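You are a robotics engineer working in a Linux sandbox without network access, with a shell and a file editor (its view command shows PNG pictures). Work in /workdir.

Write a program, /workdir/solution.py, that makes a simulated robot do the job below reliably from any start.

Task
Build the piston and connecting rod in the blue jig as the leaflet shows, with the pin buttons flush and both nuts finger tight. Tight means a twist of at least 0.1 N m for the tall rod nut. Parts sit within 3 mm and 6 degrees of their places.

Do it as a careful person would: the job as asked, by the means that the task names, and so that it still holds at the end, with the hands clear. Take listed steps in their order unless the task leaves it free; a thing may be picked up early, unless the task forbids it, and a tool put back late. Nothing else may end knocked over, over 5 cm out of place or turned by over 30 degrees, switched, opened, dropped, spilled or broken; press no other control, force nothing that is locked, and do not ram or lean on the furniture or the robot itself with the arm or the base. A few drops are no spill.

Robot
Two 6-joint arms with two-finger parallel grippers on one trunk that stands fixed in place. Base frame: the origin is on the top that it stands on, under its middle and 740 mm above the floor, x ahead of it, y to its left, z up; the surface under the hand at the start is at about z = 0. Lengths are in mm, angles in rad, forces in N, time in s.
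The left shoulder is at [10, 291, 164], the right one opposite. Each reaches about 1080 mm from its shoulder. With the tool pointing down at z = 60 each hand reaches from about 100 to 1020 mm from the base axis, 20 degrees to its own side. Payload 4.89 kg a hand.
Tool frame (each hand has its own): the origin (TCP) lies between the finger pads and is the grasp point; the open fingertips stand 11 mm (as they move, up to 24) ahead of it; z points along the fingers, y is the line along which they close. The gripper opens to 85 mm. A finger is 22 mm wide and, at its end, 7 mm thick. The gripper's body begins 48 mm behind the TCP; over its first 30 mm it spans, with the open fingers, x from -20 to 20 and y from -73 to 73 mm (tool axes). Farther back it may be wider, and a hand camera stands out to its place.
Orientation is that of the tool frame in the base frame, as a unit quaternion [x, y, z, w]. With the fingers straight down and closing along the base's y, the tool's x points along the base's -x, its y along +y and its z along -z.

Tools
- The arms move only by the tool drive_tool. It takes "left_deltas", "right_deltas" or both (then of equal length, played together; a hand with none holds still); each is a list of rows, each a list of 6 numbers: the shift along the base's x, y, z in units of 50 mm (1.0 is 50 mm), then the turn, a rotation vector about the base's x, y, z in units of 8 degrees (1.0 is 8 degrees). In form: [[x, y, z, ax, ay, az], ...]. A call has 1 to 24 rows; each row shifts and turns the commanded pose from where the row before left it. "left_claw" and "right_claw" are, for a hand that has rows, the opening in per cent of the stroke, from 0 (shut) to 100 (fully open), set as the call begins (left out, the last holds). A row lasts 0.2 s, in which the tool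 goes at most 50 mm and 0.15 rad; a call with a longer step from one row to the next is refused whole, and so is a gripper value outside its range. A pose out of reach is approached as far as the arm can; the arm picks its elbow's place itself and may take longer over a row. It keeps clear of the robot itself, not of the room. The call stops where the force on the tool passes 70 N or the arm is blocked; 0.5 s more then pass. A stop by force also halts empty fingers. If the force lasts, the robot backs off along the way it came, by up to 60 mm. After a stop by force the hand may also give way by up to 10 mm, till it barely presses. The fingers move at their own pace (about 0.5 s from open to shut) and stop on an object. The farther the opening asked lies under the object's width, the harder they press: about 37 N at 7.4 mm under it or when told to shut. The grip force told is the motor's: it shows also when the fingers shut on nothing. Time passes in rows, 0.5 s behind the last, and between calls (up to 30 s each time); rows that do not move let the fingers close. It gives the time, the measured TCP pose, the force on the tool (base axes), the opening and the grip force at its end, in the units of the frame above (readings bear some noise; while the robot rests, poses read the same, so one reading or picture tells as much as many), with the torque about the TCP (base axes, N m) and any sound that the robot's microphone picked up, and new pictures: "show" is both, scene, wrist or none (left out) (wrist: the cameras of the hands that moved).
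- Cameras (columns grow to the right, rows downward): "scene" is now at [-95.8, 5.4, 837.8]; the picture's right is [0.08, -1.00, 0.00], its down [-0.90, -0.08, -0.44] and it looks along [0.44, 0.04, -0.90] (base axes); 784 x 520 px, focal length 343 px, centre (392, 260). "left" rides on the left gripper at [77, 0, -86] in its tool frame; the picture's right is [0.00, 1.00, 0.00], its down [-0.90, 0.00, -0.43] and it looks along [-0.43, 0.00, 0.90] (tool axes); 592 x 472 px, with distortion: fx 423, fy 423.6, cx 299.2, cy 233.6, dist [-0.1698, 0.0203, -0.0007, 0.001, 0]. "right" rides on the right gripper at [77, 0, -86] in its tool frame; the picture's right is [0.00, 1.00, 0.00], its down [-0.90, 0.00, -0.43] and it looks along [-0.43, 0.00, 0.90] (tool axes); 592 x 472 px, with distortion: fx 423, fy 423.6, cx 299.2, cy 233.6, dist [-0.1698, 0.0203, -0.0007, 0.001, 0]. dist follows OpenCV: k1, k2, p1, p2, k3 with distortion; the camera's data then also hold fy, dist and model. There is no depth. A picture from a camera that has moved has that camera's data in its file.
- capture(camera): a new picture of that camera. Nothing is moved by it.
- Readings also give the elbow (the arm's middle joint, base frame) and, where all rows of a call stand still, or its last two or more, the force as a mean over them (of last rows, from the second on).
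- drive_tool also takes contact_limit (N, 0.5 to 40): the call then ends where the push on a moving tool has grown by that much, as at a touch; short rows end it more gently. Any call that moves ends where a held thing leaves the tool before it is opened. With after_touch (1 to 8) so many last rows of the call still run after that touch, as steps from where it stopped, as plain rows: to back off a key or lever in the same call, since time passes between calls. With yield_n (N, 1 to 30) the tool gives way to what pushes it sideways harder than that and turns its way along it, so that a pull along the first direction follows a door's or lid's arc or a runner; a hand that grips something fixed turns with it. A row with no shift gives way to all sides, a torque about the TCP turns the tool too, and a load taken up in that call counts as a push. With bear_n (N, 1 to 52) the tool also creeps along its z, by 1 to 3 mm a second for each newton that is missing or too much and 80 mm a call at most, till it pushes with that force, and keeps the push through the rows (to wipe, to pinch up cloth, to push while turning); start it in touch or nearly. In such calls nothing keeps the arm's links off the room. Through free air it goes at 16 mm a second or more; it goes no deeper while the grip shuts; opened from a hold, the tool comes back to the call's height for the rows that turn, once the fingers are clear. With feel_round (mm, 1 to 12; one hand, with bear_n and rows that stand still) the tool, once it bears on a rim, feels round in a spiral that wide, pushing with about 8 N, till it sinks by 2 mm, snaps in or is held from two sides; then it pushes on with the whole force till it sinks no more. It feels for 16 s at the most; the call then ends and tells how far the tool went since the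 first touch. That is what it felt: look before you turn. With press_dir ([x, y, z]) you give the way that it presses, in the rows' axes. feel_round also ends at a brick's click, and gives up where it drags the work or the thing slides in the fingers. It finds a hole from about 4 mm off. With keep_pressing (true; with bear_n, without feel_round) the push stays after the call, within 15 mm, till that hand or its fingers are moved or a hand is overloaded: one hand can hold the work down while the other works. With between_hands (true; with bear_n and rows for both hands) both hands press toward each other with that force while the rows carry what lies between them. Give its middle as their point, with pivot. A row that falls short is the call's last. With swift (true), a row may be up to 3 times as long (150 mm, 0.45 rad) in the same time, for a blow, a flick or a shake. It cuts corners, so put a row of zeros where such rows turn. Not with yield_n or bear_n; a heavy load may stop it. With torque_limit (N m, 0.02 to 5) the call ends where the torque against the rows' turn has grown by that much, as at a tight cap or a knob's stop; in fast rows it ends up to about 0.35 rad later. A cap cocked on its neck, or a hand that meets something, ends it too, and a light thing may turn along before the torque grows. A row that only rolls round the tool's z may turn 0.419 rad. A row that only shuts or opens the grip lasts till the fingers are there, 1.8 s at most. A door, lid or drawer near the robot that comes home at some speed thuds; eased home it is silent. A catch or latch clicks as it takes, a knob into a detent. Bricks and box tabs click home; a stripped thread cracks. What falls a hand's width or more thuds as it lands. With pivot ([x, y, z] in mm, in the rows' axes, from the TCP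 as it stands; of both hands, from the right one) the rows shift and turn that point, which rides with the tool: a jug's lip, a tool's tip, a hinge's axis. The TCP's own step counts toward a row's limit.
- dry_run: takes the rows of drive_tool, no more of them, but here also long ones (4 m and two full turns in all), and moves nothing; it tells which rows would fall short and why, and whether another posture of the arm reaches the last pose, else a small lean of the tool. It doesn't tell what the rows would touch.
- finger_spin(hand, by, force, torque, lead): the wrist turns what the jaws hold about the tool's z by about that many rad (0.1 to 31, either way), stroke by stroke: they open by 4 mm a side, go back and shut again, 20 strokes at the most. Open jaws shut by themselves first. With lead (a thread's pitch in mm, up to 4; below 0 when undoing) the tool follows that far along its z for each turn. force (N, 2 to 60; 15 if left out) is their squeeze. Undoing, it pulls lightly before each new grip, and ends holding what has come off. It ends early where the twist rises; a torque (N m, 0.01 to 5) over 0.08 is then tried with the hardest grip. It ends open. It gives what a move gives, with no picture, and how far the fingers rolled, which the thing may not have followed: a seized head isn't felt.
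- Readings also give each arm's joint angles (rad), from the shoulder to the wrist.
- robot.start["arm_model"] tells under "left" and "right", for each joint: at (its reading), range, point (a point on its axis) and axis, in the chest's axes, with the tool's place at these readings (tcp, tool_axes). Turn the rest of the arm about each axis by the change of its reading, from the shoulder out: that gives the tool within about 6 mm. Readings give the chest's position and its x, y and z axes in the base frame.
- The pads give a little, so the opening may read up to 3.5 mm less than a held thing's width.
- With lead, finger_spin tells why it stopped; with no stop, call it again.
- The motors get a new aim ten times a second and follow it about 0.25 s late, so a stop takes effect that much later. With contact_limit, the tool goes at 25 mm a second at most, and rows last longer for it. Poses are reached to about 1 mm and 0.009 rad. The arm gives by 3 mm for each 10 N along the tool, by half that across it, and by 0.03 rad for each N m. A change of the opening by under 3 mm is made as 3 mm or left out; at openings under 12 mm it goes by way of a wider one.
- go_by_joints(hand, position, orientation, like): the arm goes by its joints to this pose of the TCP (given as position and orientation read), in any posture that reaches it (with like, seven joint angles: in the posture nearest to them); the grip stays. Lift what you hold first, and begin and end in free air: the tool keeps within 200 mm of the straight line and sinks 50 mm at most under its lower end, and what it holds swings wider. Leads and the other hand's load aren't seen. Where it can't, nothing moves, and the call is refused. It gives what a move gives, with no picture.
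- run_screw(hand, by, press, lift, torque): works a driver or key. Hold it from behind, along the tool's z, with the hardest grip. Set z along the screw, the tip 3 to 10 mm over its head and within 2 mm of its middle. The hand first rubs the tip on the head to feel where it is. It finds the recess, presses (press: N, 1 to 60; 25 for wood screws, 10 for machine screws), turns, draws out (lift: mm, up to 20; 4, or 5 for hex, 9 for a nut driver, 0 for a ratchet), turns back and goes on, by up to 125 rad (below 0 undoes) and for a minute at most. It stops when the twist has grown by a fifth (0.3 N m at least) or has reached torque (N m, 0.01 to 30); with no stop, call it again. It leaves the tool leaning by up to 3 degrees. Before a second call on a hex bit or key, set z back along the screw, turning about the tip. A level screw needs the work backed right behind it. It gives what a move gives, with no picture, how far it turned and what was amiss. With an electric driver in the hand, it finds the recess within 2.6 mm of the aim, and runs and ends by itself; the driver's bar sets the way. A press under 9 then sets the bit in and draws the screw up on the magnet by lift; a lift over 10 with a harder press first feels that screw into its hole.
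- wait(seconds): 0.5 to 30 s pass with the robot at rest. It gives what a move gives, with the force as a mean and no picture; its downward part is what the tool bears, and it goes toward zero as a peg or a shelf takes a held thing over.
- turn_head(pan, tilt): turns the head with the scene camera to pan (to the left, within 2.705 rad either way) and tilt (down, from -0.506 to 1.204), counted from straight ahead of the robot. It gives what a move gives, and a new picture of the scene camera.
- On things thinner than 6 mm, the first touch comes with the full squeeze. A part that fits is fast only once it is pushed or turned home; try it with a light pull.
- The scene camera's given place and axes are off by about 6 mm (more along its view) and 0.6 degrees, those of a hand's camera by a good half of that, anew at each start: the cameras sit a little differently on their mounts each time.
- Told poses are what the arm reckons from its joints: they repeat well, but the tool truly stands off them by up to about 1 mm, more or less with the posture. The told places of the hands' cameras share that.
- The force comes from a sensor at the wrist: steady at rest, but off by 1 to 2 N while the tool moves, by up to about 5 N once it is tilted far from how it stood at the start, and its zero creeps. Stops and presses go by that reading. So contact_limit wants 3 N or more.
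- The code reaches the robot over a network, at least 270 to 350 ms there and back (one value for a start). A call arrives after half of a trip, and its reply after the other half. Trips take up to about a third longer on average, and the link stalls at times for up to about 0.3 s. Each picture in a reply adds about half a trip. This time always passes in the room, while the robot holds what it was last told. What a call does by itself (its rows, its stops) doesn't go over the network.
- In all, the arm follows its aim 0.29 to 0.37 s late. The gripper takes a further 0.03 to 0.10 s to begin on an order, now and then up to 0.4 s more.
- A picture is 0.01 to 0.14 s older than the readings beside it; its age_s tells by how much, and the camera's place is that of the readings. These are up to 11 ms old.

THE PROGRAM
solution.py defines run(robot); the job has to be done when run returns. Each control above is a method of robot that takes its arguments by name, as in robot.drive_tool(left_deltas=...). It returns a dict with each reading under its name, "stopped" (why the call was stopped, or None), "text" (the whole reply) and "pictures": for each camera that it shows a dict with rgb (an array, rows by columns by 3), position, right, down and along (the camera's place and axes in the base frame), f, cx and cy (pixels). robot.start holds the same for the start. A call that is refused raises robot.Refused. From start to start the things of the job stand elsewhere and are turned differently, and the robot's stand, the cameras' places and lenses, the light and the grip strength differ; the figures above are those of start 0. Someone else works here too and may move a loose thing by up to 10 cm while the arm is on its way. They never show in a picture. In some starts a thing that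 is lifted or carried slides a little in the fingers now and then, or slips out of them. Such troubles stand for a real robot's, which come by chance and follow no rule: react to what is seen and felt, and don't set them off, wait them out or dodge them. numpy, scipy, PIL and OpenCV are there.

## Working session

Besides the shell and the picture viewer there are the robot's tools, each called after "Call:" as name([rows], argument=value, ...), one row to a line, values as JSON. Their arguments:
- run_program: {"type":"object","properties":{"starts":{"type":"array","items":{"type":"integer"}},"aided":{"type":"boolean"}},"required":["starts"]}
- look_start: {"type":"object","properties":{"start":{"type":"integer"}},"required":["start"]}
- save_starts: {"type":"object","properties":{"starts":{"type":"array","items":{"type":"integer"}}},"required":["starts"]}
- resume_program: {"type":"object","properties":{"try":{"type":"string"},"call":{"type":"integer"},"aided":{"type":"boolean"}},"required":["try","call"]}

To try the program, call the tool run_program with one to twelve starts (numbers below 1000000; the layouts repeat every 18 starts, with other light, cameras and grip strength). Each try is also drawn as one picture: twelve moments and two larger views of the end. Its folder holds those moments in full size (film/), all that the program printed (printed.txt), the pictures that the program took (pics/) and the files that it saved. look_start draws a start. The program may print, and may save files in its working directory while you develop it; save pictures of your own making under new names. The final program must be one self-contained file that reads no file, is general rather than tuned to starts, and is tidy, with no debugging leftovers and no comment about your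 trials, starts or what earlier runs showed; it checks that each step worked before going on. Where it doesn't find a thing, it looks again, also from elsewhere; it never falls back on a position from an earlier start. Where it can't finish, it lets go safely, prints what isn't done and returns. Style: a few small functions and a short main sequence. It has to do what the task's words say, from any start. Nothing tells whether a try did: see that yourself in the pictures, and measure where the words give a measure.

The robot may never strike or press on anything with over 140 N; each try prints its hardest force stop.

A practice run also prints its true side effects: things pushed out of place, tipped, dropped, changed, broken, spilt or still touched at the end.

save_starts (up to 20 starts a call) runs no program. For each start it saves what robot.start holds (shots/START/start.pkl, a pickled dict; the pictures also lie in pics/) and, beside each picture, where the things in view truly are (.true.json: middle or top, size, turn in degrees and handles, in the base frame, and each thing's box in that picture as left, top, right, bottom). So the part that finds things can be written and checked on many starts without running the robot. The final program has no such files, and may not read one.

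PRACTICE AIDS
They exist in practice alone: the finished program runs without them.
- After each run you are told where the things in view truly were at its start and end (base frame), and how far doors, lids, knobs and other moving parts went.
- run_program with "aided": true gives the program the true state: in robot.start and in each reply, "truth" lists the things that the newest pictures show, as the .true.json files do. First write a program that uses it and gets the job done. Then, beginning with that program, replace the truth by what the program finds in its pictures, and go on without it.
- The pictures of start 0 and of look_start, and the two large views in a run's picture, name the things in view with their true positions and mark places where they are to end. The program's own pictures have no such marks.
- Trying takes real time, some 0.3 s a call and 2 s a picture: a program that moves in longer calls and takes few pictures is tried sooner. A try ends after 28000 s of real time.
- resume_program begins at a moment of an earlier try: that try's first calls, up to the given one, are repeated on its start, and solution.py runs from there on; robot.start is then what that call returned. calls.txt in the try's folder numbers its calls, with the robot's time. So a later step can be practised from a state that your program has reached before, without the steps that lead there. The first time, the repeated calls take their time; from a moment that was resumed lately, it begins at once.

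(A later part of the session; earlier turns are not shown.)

View /workdir/work/scenes0.png

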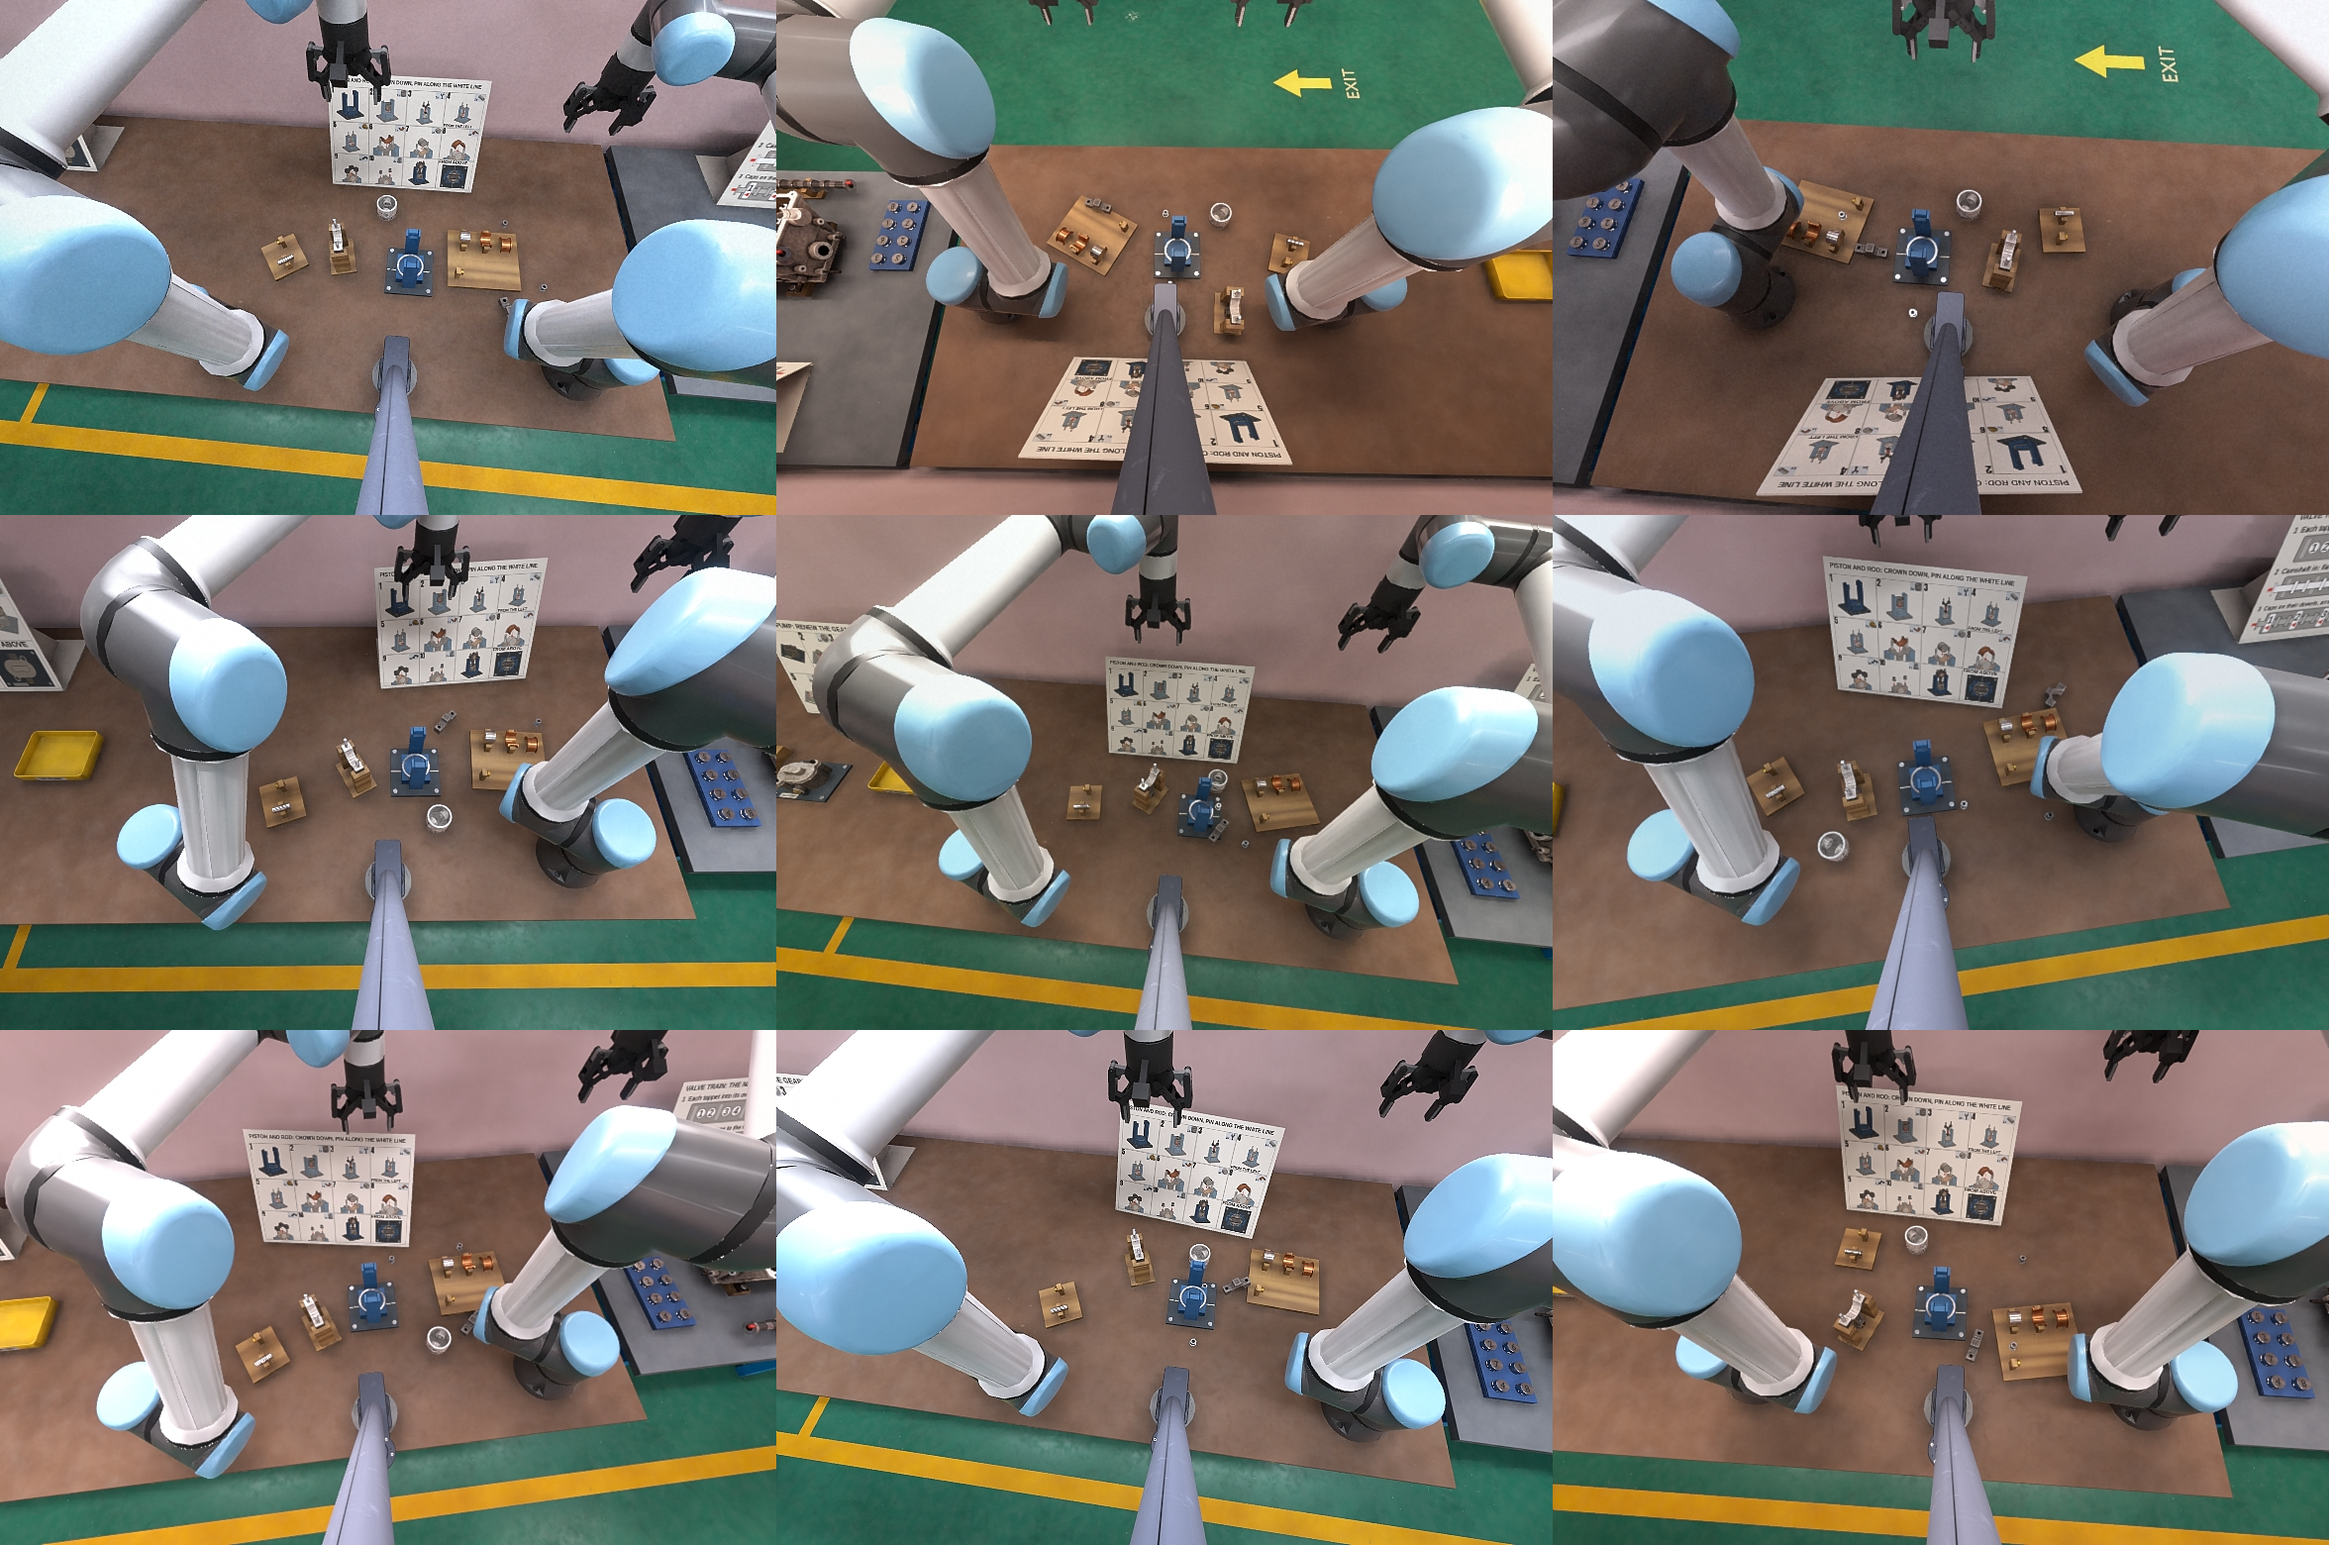

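View /workdir/work/scenes1.png

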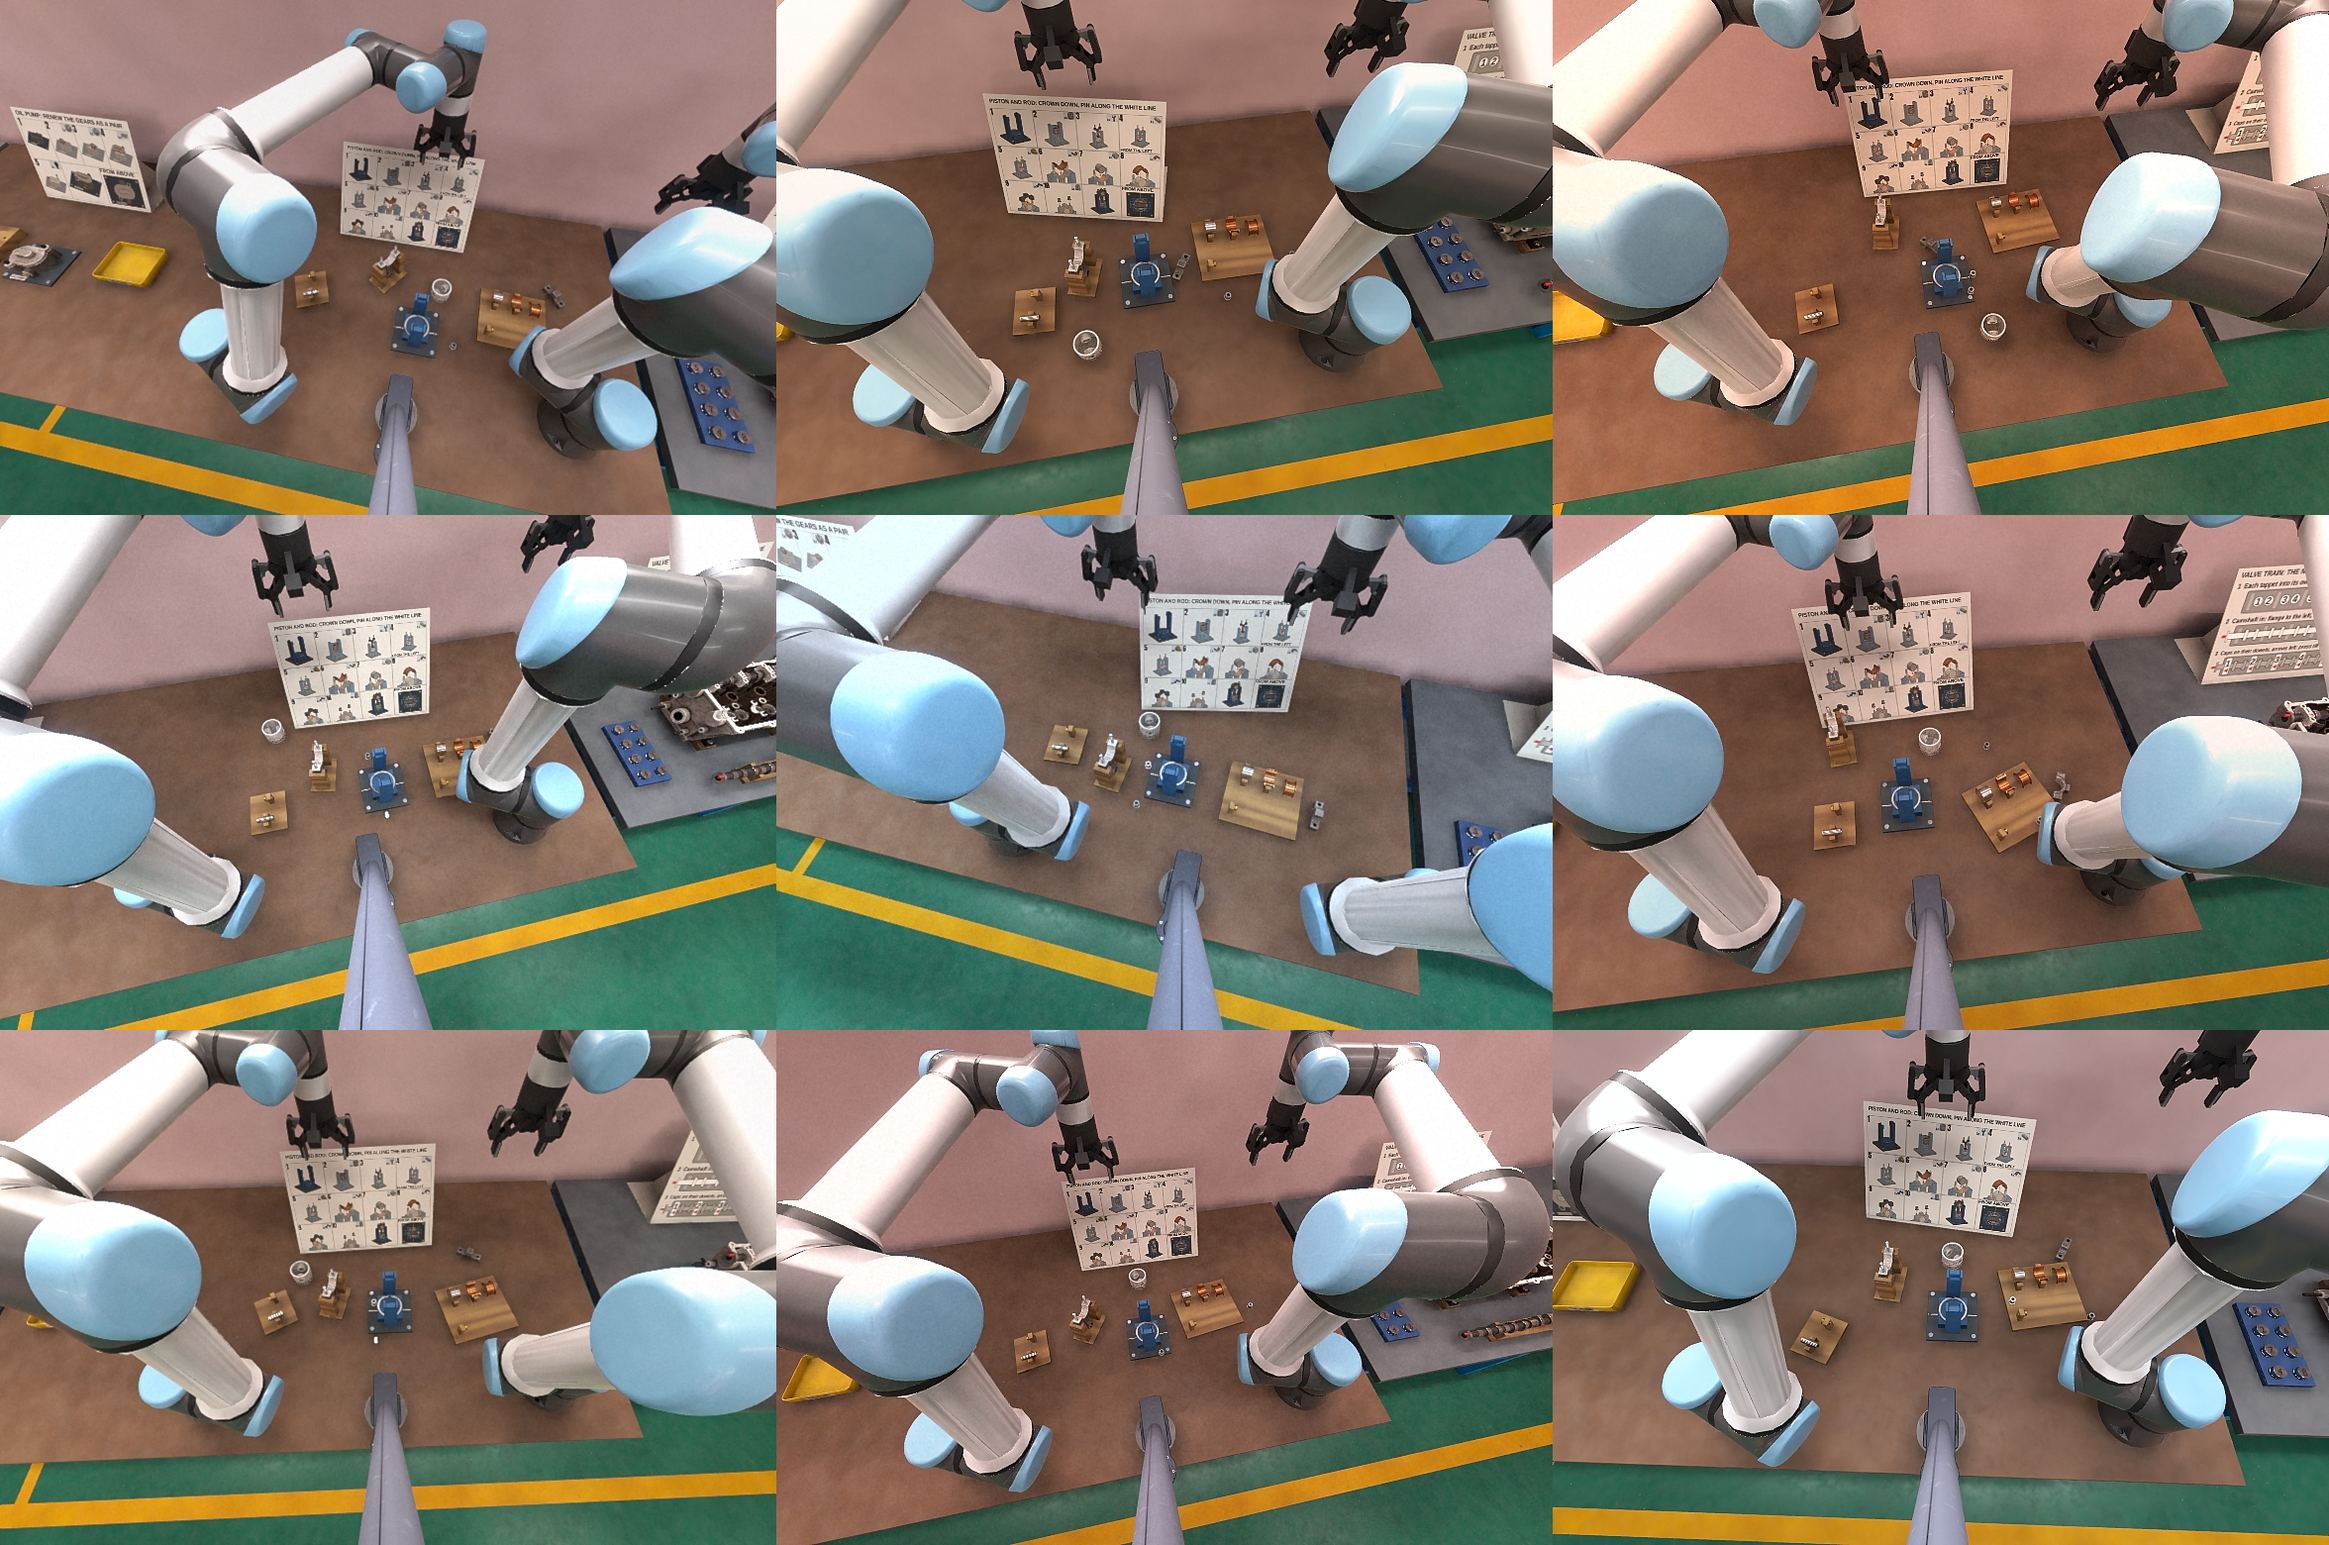

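```bash
cd /workdir; cat > work/lib0.py <<'EOF'
import numpy as np, json
from scipy.spatial.transform import Rotation as Rot
DOWN = np.diag([-1.0, 1.0, -1.0])
def rz(a): return Rot.from_euler('z', a, degrees=True).as_matrix()
def ry(a): return Rot.from_euler('y', a, degrees=True).as_matrix()
def rx(a): return Rot.from_euler('x', a, degrees=True).as_matrix()
CAM_P = np.array([77., 0, -86])
CAM_R = np.array([[0,1,0],[-0.9019,0,-0.432],[-0.432,0,0.9019]]).T
class Bot:
    def __init__(s, robot):
        s.r = robot; s.last = robot.start
    def pose(s, h):
        return np.array(s.last[h+'_position']), Rot.from_quat(s.last[h+'_orientation']).as_matrix()
    def move(s, h, p=None, R=None, claw=None, step=45, **kw):
        p0, R0 = s.pose(h)
        p = p0 if p is None else np.array(p, float); R = R0 if R is None else R
        rv = Rot.from_matrix(R @ R0.T).as_rotvec()
        n = int(max(1, np.ceil(np.linalg.norm(p-p0)/step), np.ceil(np.linalg.norm(rv)/0.14)))
        row = list((p-p0)/n/50) + list(np.degrees(rv)/n/8)
        while n > 0:
            k = min(n, 24); n -= k
            a = {h+'_deltas': [row]*k}
            if claw is not None: a[h+'_claw'] = claw
            s.last = s.r.drive_tool(**a, **kw)
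            if s.last['stopped']: print('STOP', s.last['stopped']); break
        p1, R1 = s.pose(h)
        print(h, 'to', np.round(p,1), 'err', np.round(p1-p,1), np.round(np.degrees(Rot.from_matrix(R1@R.T).as_rotvec()),2), 'F', s.last[h+'_force'], 'w', s.last[h+'_width'], 'q', s.last[h+'_joint angles'])
        return s.last
    def look(s, h, target, dist, yaw=0, pitch=0):
        """pitch: camera's lean from straight down"""
        R = rz(yaw) @ ry(-(pitch-25.6)) @ DOWN
        along = R @ CAM_R[:,2]
        p = np.array(target) - along*dist - R @ CAM_P
        s.move(h, p, R)
        return s.r.capture(camera=h)
EOF
cat > work/explore1.py <<'EOF'
def run(robot):
    b = Bot(robot)
    print(json.dumps(robot.start.get('truth')))
    b.move('left', [400, 120, 390])
    for y in (140, 20, -100):
        for z, x in ((190, 625), (80, 580)):
            r = b.look('left', [x, y, z], 235, 0, 62)
    print(r['text']); print(r.keys())
    b.move('left', [380, 100, 330], DOWN)
    for t, d in (([457,57,30],190), ([302,165,100],220), ([290,318,30],190), ([290,-20,80],260)):
        b.move('left', [b.pose('left')[0][0], b.pose('left')[0][1], 260])
        r = b.look('left', t, d, 0, 15)
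        print(json.dumps(r.get('truth')))
    b.move('left', [400, 250, 330], DOWN)
    for t, d in (([368,-220,30],200), ([270,-180,30],190), ([179,-273,15],180), ([254,-370,10],170)):
        r = b.look('right', t, d, 0, 15)
        print(json.dumps(r.get('truth')))
EOF
cat work/lib0.py work/explore1.py > solution.py
```

```text
(no output)
```

Call:
run_program(starts=[0], aided=true)

```text
start 0: the program ran to its end; ended at 45 s after 35 calls; force stops 0; side effects: none; picture: runs/002_start0/film.png
truly, at the start (base frame, mm): new piston middle [457.0, 57.0, 24.0], turned 179.0 degrees; connecting rod middle [302.0, 165.0, 80.0], turned -77.0 degrees; gudgeon pin middle [264.0, 305.0, 38.0], turned -56.0 degrees; pin button middle [316.0, 332.0, 38.0], turned 124.0 degrees; bearing shell middle [368.0, -220.0, 32.0], turned -89.0 degrees; crankpin gauge middle [367.0, -160.0, 44.0], turned -89.0 degrees; bearing shell middle [368.0, -275.0, 24.0], turned -89.0 degrees; rod cap middle [179.0, -273.0, 18.0], turned -70.0 degrees; tall rod nut middle [254.0, -370.0, 8.0], turned 149.0 degrees; tall rod nut middle [442.0, -282.0, 8.0], turned 23.0 degrees; leaflet middle [642.0, 20.0, 133.0], turned -90.0 degrees; rod rack middle [302.0, 165.0, 51.0], turned -77.0 degrees; bearing board middle [323.0, -216.0, 24.0], turned -89.0 degrees
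truly, at the end (base frame, mm): new piston middle [457.0, 57.0, 24.0], turned 179.0 degrees; connecting rod middle [302.0, 165.0, 80.0], turned -77.0 degrees; gudgeon pin middle [264.0, 305.0, 38.0], turned -56.0 degrees; pin button middle [267.0, -148.0, 38.0], turned 90.0 degrees; bearing shell middle [368.0, -220.0, 32.0], turned -89.0 degrees; crankpin gauge middle [367.0, -160.0, 44.0], turned -89.0 degrees; bearing shell middle [368.0, -275.0, 24.0], turned -89.0 degrees; rod cap middle [179.0, -273.0, 18.0], turned -70.0 degrees; tall rod nut middle [442.0, -282.0, 8.0], turned 23.0 degrees; bearing board middle [323.0, -216.0, 24.0], turned -89.0 degrees; rod rack middle [302.0, 165.0, 51.0], turned -77.0 degrees; pin board middle [287.0, 321.0, 24.0], turned -56.0 degrees; leaflet middle [642.0, 20.0, 133.0], turned -90.0 degrees
ame": "rod rack", "centre": [302.0, 165.0, 51.0], "size": [68.0, 104.0, 102.0], "yaw": -77.0, "tilt": 0, "foot_top_z": [0.0, 102.0]}, {"name": "pin board", "centre": [287.0, 321.0, 24.0], "size": [96.0, 110.0, 47.0], "yaw": -56.0, "tilt": 0, "foot_top_z": [0.0, 47.0]}, {"name": "leaflet", "centre": [642.0, 20.0, 133.0], "size": [420.0, 193.0, 265.0], "yaw": -90.0, "tilt": 0, "foot_top_z": [0.0, 265.0]}]
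right to [ 269.9 -370.    75.5] err [-59.6  89.3  13.9] [ 0.31 -0.05 -0.37] F [0.1, 0.4, 0.2] w 85.1 q [0.019, -0.663, 0.0, 2.635, 1.787, 1.56, 0.024]
[{"name": "new piston", "centre": [457.0, 57.0, 24.0], "size": [56.0, 56.0, 48.0], "yaw": 179.0, "tilt": 0, "foot_top_z": [0.0, 48.0]}, {"name": "connecting rod", "centre": [302.0, 165.0, 80.0], "size": [20.0, 74.0, 134.0], "yaw": -77.0, "tilt": 0, "foot_top_z": [14.0, 147.0]}, {"name": "gudgeon pin", "centre": [264.0, 305.0, 38.0], "size": [42.0, 14.0, 14.0], "yaw": -56.0, "tilt": 0, "foot_top_z": [31.0, 45.0]}, {"name": "pin button", "centre": [267.0, -148.0, 38.0], "size": [14.0, 14.0, 17.0], "yaw": 90.0, "tilt": 94, "foot_top_z": [30.0, 45.0]}, {"name": "bearing shell", "centre": [368.0, -220.0, 32.0], "size": [25.0, 47.0, 23.0], "yaw": -89.0, "tilt": 0, "foot_top_z": [21.0, 44.0]}, {"name": "crankpin gauge", "centre": [367.0, -160.0, 44.0], "size": [26.0, 33.0, 33.0], "yaw": -89.0, "tilt": 0, "foot_top_z": [27.0, 61.0]}, {"name": "bearing shell", "centre": [368.0, -275.0, 24.0], "size": [25.0, 47.0, 23.0], "yaw": -89.0, "tilt": 180, "foot_top_z": [12.0, 35.0]}, {"name": "rod cap", "centre": [179.0, -273.0, 18.0], "size": [20.0, 75.0, 35.0], "yaw": -70.0, "tilt": 0, "foot_top_z": [0.0, 35.0]}, {"name": "tall rod nut", "centre": [254.0, -370.0, 8.0], "size": [17.0, 17.0, 15.0], "yaw": 149.0, "tilt": 0, "foot_top_z": [0.0, 15.0]}, {"name": "tall rod nut", "centre": [442.0, -282.0, 8.0], "size": [17.0, 17.0, 15.0], "yaw": 23.0, "tilt": 0, "foot_top_z": [0.0, 15.0]}, {"name": "bearing board", "centre": [323.0, -216.0, 24.0], "size": [190.0, 170.0, 47.0], "yaw": -89.0, "tilt": 0, "foot_top_z": [0.0, 47.0]}, {"name": "rod rack", "centre": [302.0, 165.0, 51.0], "size": [68.0, 104.0, 102.0], "yaw": -77.0, "tilt": 0, "foot_top_z":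 [0.0, 102.0]}, {"name": "pin board", "centre": [287.0, 321.0, 24.0], "size": [96.0, 110.0, 47.0], "yaw": -56.0, "tilt": 0, "foot_top_z": [0.0, 47.0]}, {"name": "leaflet", "centre": [642.0, 20.0, 133.0], "size": [420.0, 193.0, 265.0], "yaw": -90.0, "tilt": 0, "foot_top_z": [0.0, 265.0]}]
```

```bash
cd /workdir; ls runs/002_start0 runs/002_start0/pics | head -70; grep -v '^\[{' runs/002_start0/printed.txt | cut -c1-250; head -8 runs/002_start0/calls.txt | cut -c1-200
cat > work/mont.py <<'EOF'
import sys
from PIL import Image, ImageDraw
def mont(files, out, cols=3, rot=True, scale=1.0, crop=None):
    ims=[]
    for f in files:
        im=Image.open(f).convert('RGB')
        if crop: im=im.crop(crop)
        if rot and 'scene' not in f and 'film' not in f: im=im.rotate(180)
        if scale!=1: im=im.resize((int(im.width*scale),int(im.height*scale)),Image.LANCZOS)
        ImageDraw.Draw(im).text((2,2),f.split('/')[-1],fill=(255,255,0))
        ims.append(im)
    w=max(i.width for i in ims); h=max(i.height for i in ims)
    rows=(len(ims)+cols-1)//cols
    W=Image.new('RGB',(w*cols,h*rows))
    for k,im in enumerate(ims): W.paste(im,((k%cols)*w,(k//cols)*h))
    W.save(out)
if __name__=='__main__':
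    import argparse
    a=argparse.ArgumentParser(); a.add_argument('out'); a.add_argument('files',nargs='+'); a.add_argument('-c',type=int,default=3); a.add_argument('-s',type=float,default=1); a.add_argument('-n',action='store_true'); a.add_argument('--crop')
    a=a.parse_args(); mont(a.files,a.out,a.c,not a.n,a.s,tuple(map(int,a.crop.split(','))) if a.crop else None)
EOF
```

```text
runs/002_start0:
calls.txt
film
film.png
pics
printed.txt
solution.py

runs/002_start0/pics:
000_left.json
000_left.png
000_right.json
000_right.png
000_scene.json
000_scene.png
003_left.json
003_left.png
006_left.json
006_left.png
008_left.json
008_left.png
010_left.json
010_left.png
013_left.json
013_left.png
015_left.json
015_left.png
020_left.json
020_left.png
024_left.json
024_left.png
027_left.json
027_left.png
031_left.json
031_left.png
035_right.json
035_right.png
037_right.json
037_right.png
040_right.json
040_right.png
042_right.json
042_right.png
left to [400. 120. 390.] err [-0.4  0.1 -0.4] [ 0.   -0.11  0.  ] F [0.9, 0.2, 0.4] w 85.1 q [0.424, -0.134, 0.0, 1.587, 1.456, 1.573, 0.422]
left to [530.5 140.  276.8] err [0.2 0.1 0.2] [0.   0.29 0.  ] F [-0.3, -0.8, 0.1] w 85.1 q [0.389, -0.059, 0.0, 2.084, 2.618, 1.796, 0.319]
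left to [485.5 140.  166.8] err [ 0.2 -0.2  0.4] [0.   0.04 0.  ] F [-0.2, -0.7, -0.1] w 85.1 q [0.438, 0.045, 0.0, 2.33, 2.964, 1.824, 0.36]
left to [530.5  20.  276.8] err [ 0.1 -0.1  0.3] [0.11 0.04 0.04] F [0.3, -0.7, -0.5] w 85.1 q [0.623, 0.136, 0.0, 1.868, 2.541, 1.927, 0.525]
left to [485.5  20.  166.8] err [-0.7  0.  -0.5] [-0.14 -0.22  0.07] F [-0.2, -1.0, -0.4] w 85.1 q [0.681, 0.229, 0.0, 2.093, 2.845, 1.955, 0.578]
left to [ 530.5 -100.   276.8] err [ 0.4 -0.6 -0.2] [0.11 0.04 0.04] F [-0.7, -0.4, -0.4] w 85.1 q [0.791, 0.347, 0.0, 1.583, 2.407, 2.007, 0.682]
left to [ 485.5 -100.   166.8] err [ 0.3  0.7 -0. ] [-0.14 -0.07  0.07] F [-0.3, -0.6, -0.2] w 85.1 q [0.845, 0.417, 0.0, 1.798, 2.674, 2.032, 0.737]
taken
dict_keys(['stopped', 'text', 'taken', 'truth', 'pictures'])
left to [380. 100. 330.] err [-0.4 -0.3 -0.4] [-0.46 -0.34 -0.34] F [0.6, 0.1, -0.3] w 85.1 q [0.483, -0.145, 0.0, 1.751, 1.613, 1.566, 0.478]
left to [379.6  99.7 260. ] err [0.2 0.3 0.2] [ 0.35  0.46 -0.  ] F [0.4, -0.3, 0.7] w 85.1 q [0.483, -0.119, 0.0, 1.904, 1.784, 1.569, 0.478]
left to [467.7  57.  114.8] err [ 0.9 -0.7  0.6] [ 0.23  0.07 -0.02] F [0.6, 0.0, 1.1] w 85.1 q [0.445, 0.309, 0.0, 1.794, 1.932, 1.494, 0.438]
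left to [468.6  56.3 260. ] err [-1.1  0.8 -0.3] [-0.23 -0.23  0.02] F [0.8, 0.1, -0.4] w 85.1 q [0.443, 0.187, 0.0, 1.559, 1.578, 1.494, 0.438]
left to [304.9 165.  213.8] err [ 0.6  0.1 -0.6] [-0.1  -0.16  0.12] F [0.4, 0.0, 0.5] w 85.1 q [0.367, -0.274, 0.0, 2.117, 1.674, 1.504, 0.361]
left to [305.5 165.1 260. ] err [0.2 0.  0.2] [ 0.1  -0.   -0.12] F [0.8, 0.1, -0.7] w 85.1 q [0.368, -0.298, 0.0, 2.011, 1.541, 1.506, 0.363]
left to [300.7 318.  114.8] err [-0.6 -0.2 -0.1] [0.   0.07 0.  ] F [0.2, -0.2, 0.9] w 85.1 q [-0.113, -0.422, 0.0, 2.473, 1.864, 1.592, -0.112]
left to [300.1 317.8 260. ] err [ 0.3 -0.1  0. ] [ 0.11 -0.11 -0.01] F [0.7, 0.2, -0.3] w 85.1 q [-0.113, -0.541, 0.0, 2.143, 1.419, 1.593, -0.11]
left to [282.6 -20.  232.5] err [-0.5  0.1 -0.2] [ 0.11  0.07 -0.01] F [0.6, 0.4, 0.3] w 85.1 q [0.763, 0.049, 0.0, 1.792, 1.703, 1.443, 0.754]
left to [400. 250. 330.] err [0.5 0.4 0.7] [-0.46  0.34  0.  ] F [0.8, 0.0, 0.4] w 85.1 q [0.096, -0.323, 0.0, 1.878, 1.546, 1.562, 0.098]
right to [ 376.1 -220.   124.5] err [-0.7 -0.2  0.3] [-0.33 -0.05  0.15] F [0.0, 0.6, 0.4] w 85.1 q [0.18, -0.098, 0.0, 2.222, 1.941, 1.545, 0.175]
right to [ 280.7 -180.   114.8] err [-0.1  0.1  0.5] [ 0.12 -0.16  0.1 ] F [0.2, 0.4, 0.2] w 85.1 q [0.351, -0.239, 0.0, 2.365, 1.955, 1.506, 0.342]
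right to [ 192.3 -273.    90.2] err [7.5 7.6 1. ] [ 0.42 -0.05 -0.38] F [0.2, 0.7, 0.1] w 85.1 q [0.098, -0.663, 0.0, 2.632, 1.785, 1.545, 0.103]
right to [ 269.9 -370.    75.5] err [-59.6  89.3  13.9] [ 0.31 -0.05 -0.37] F [0.1, 0.4, 0.2] w 85.1 q [0.019, -0.663, 0.0, 2.635, 1.787, 1.56, 0.024]
1 1.2 s drive_tool
2 3.4 s drive_tool
3 3.8 s capture
4 5.6 s drive_tool
5 6.0 s capture
6 7.9 s drive_tool
7 8.2 s capture
8 10.0 s drive_tool
```

```bash
cd /workdir; P=runs/002_start0/pics; python3 work/mont.py work/m.png $P/003_left.png $P/008_left.png $P/013_left.png $P/006_left.png $P/010_left.png $P/015_left.png -s 1.2;  python3 work/mont.py work/m2.png $P/020_left.png $P/024_left.png $P/027_left.png $P/031_left.png $P/035_right.png $P/037_right.png $P/040_right.png $P/042_right.png -c 3 -s 1.1
```

```text
(no output)
```

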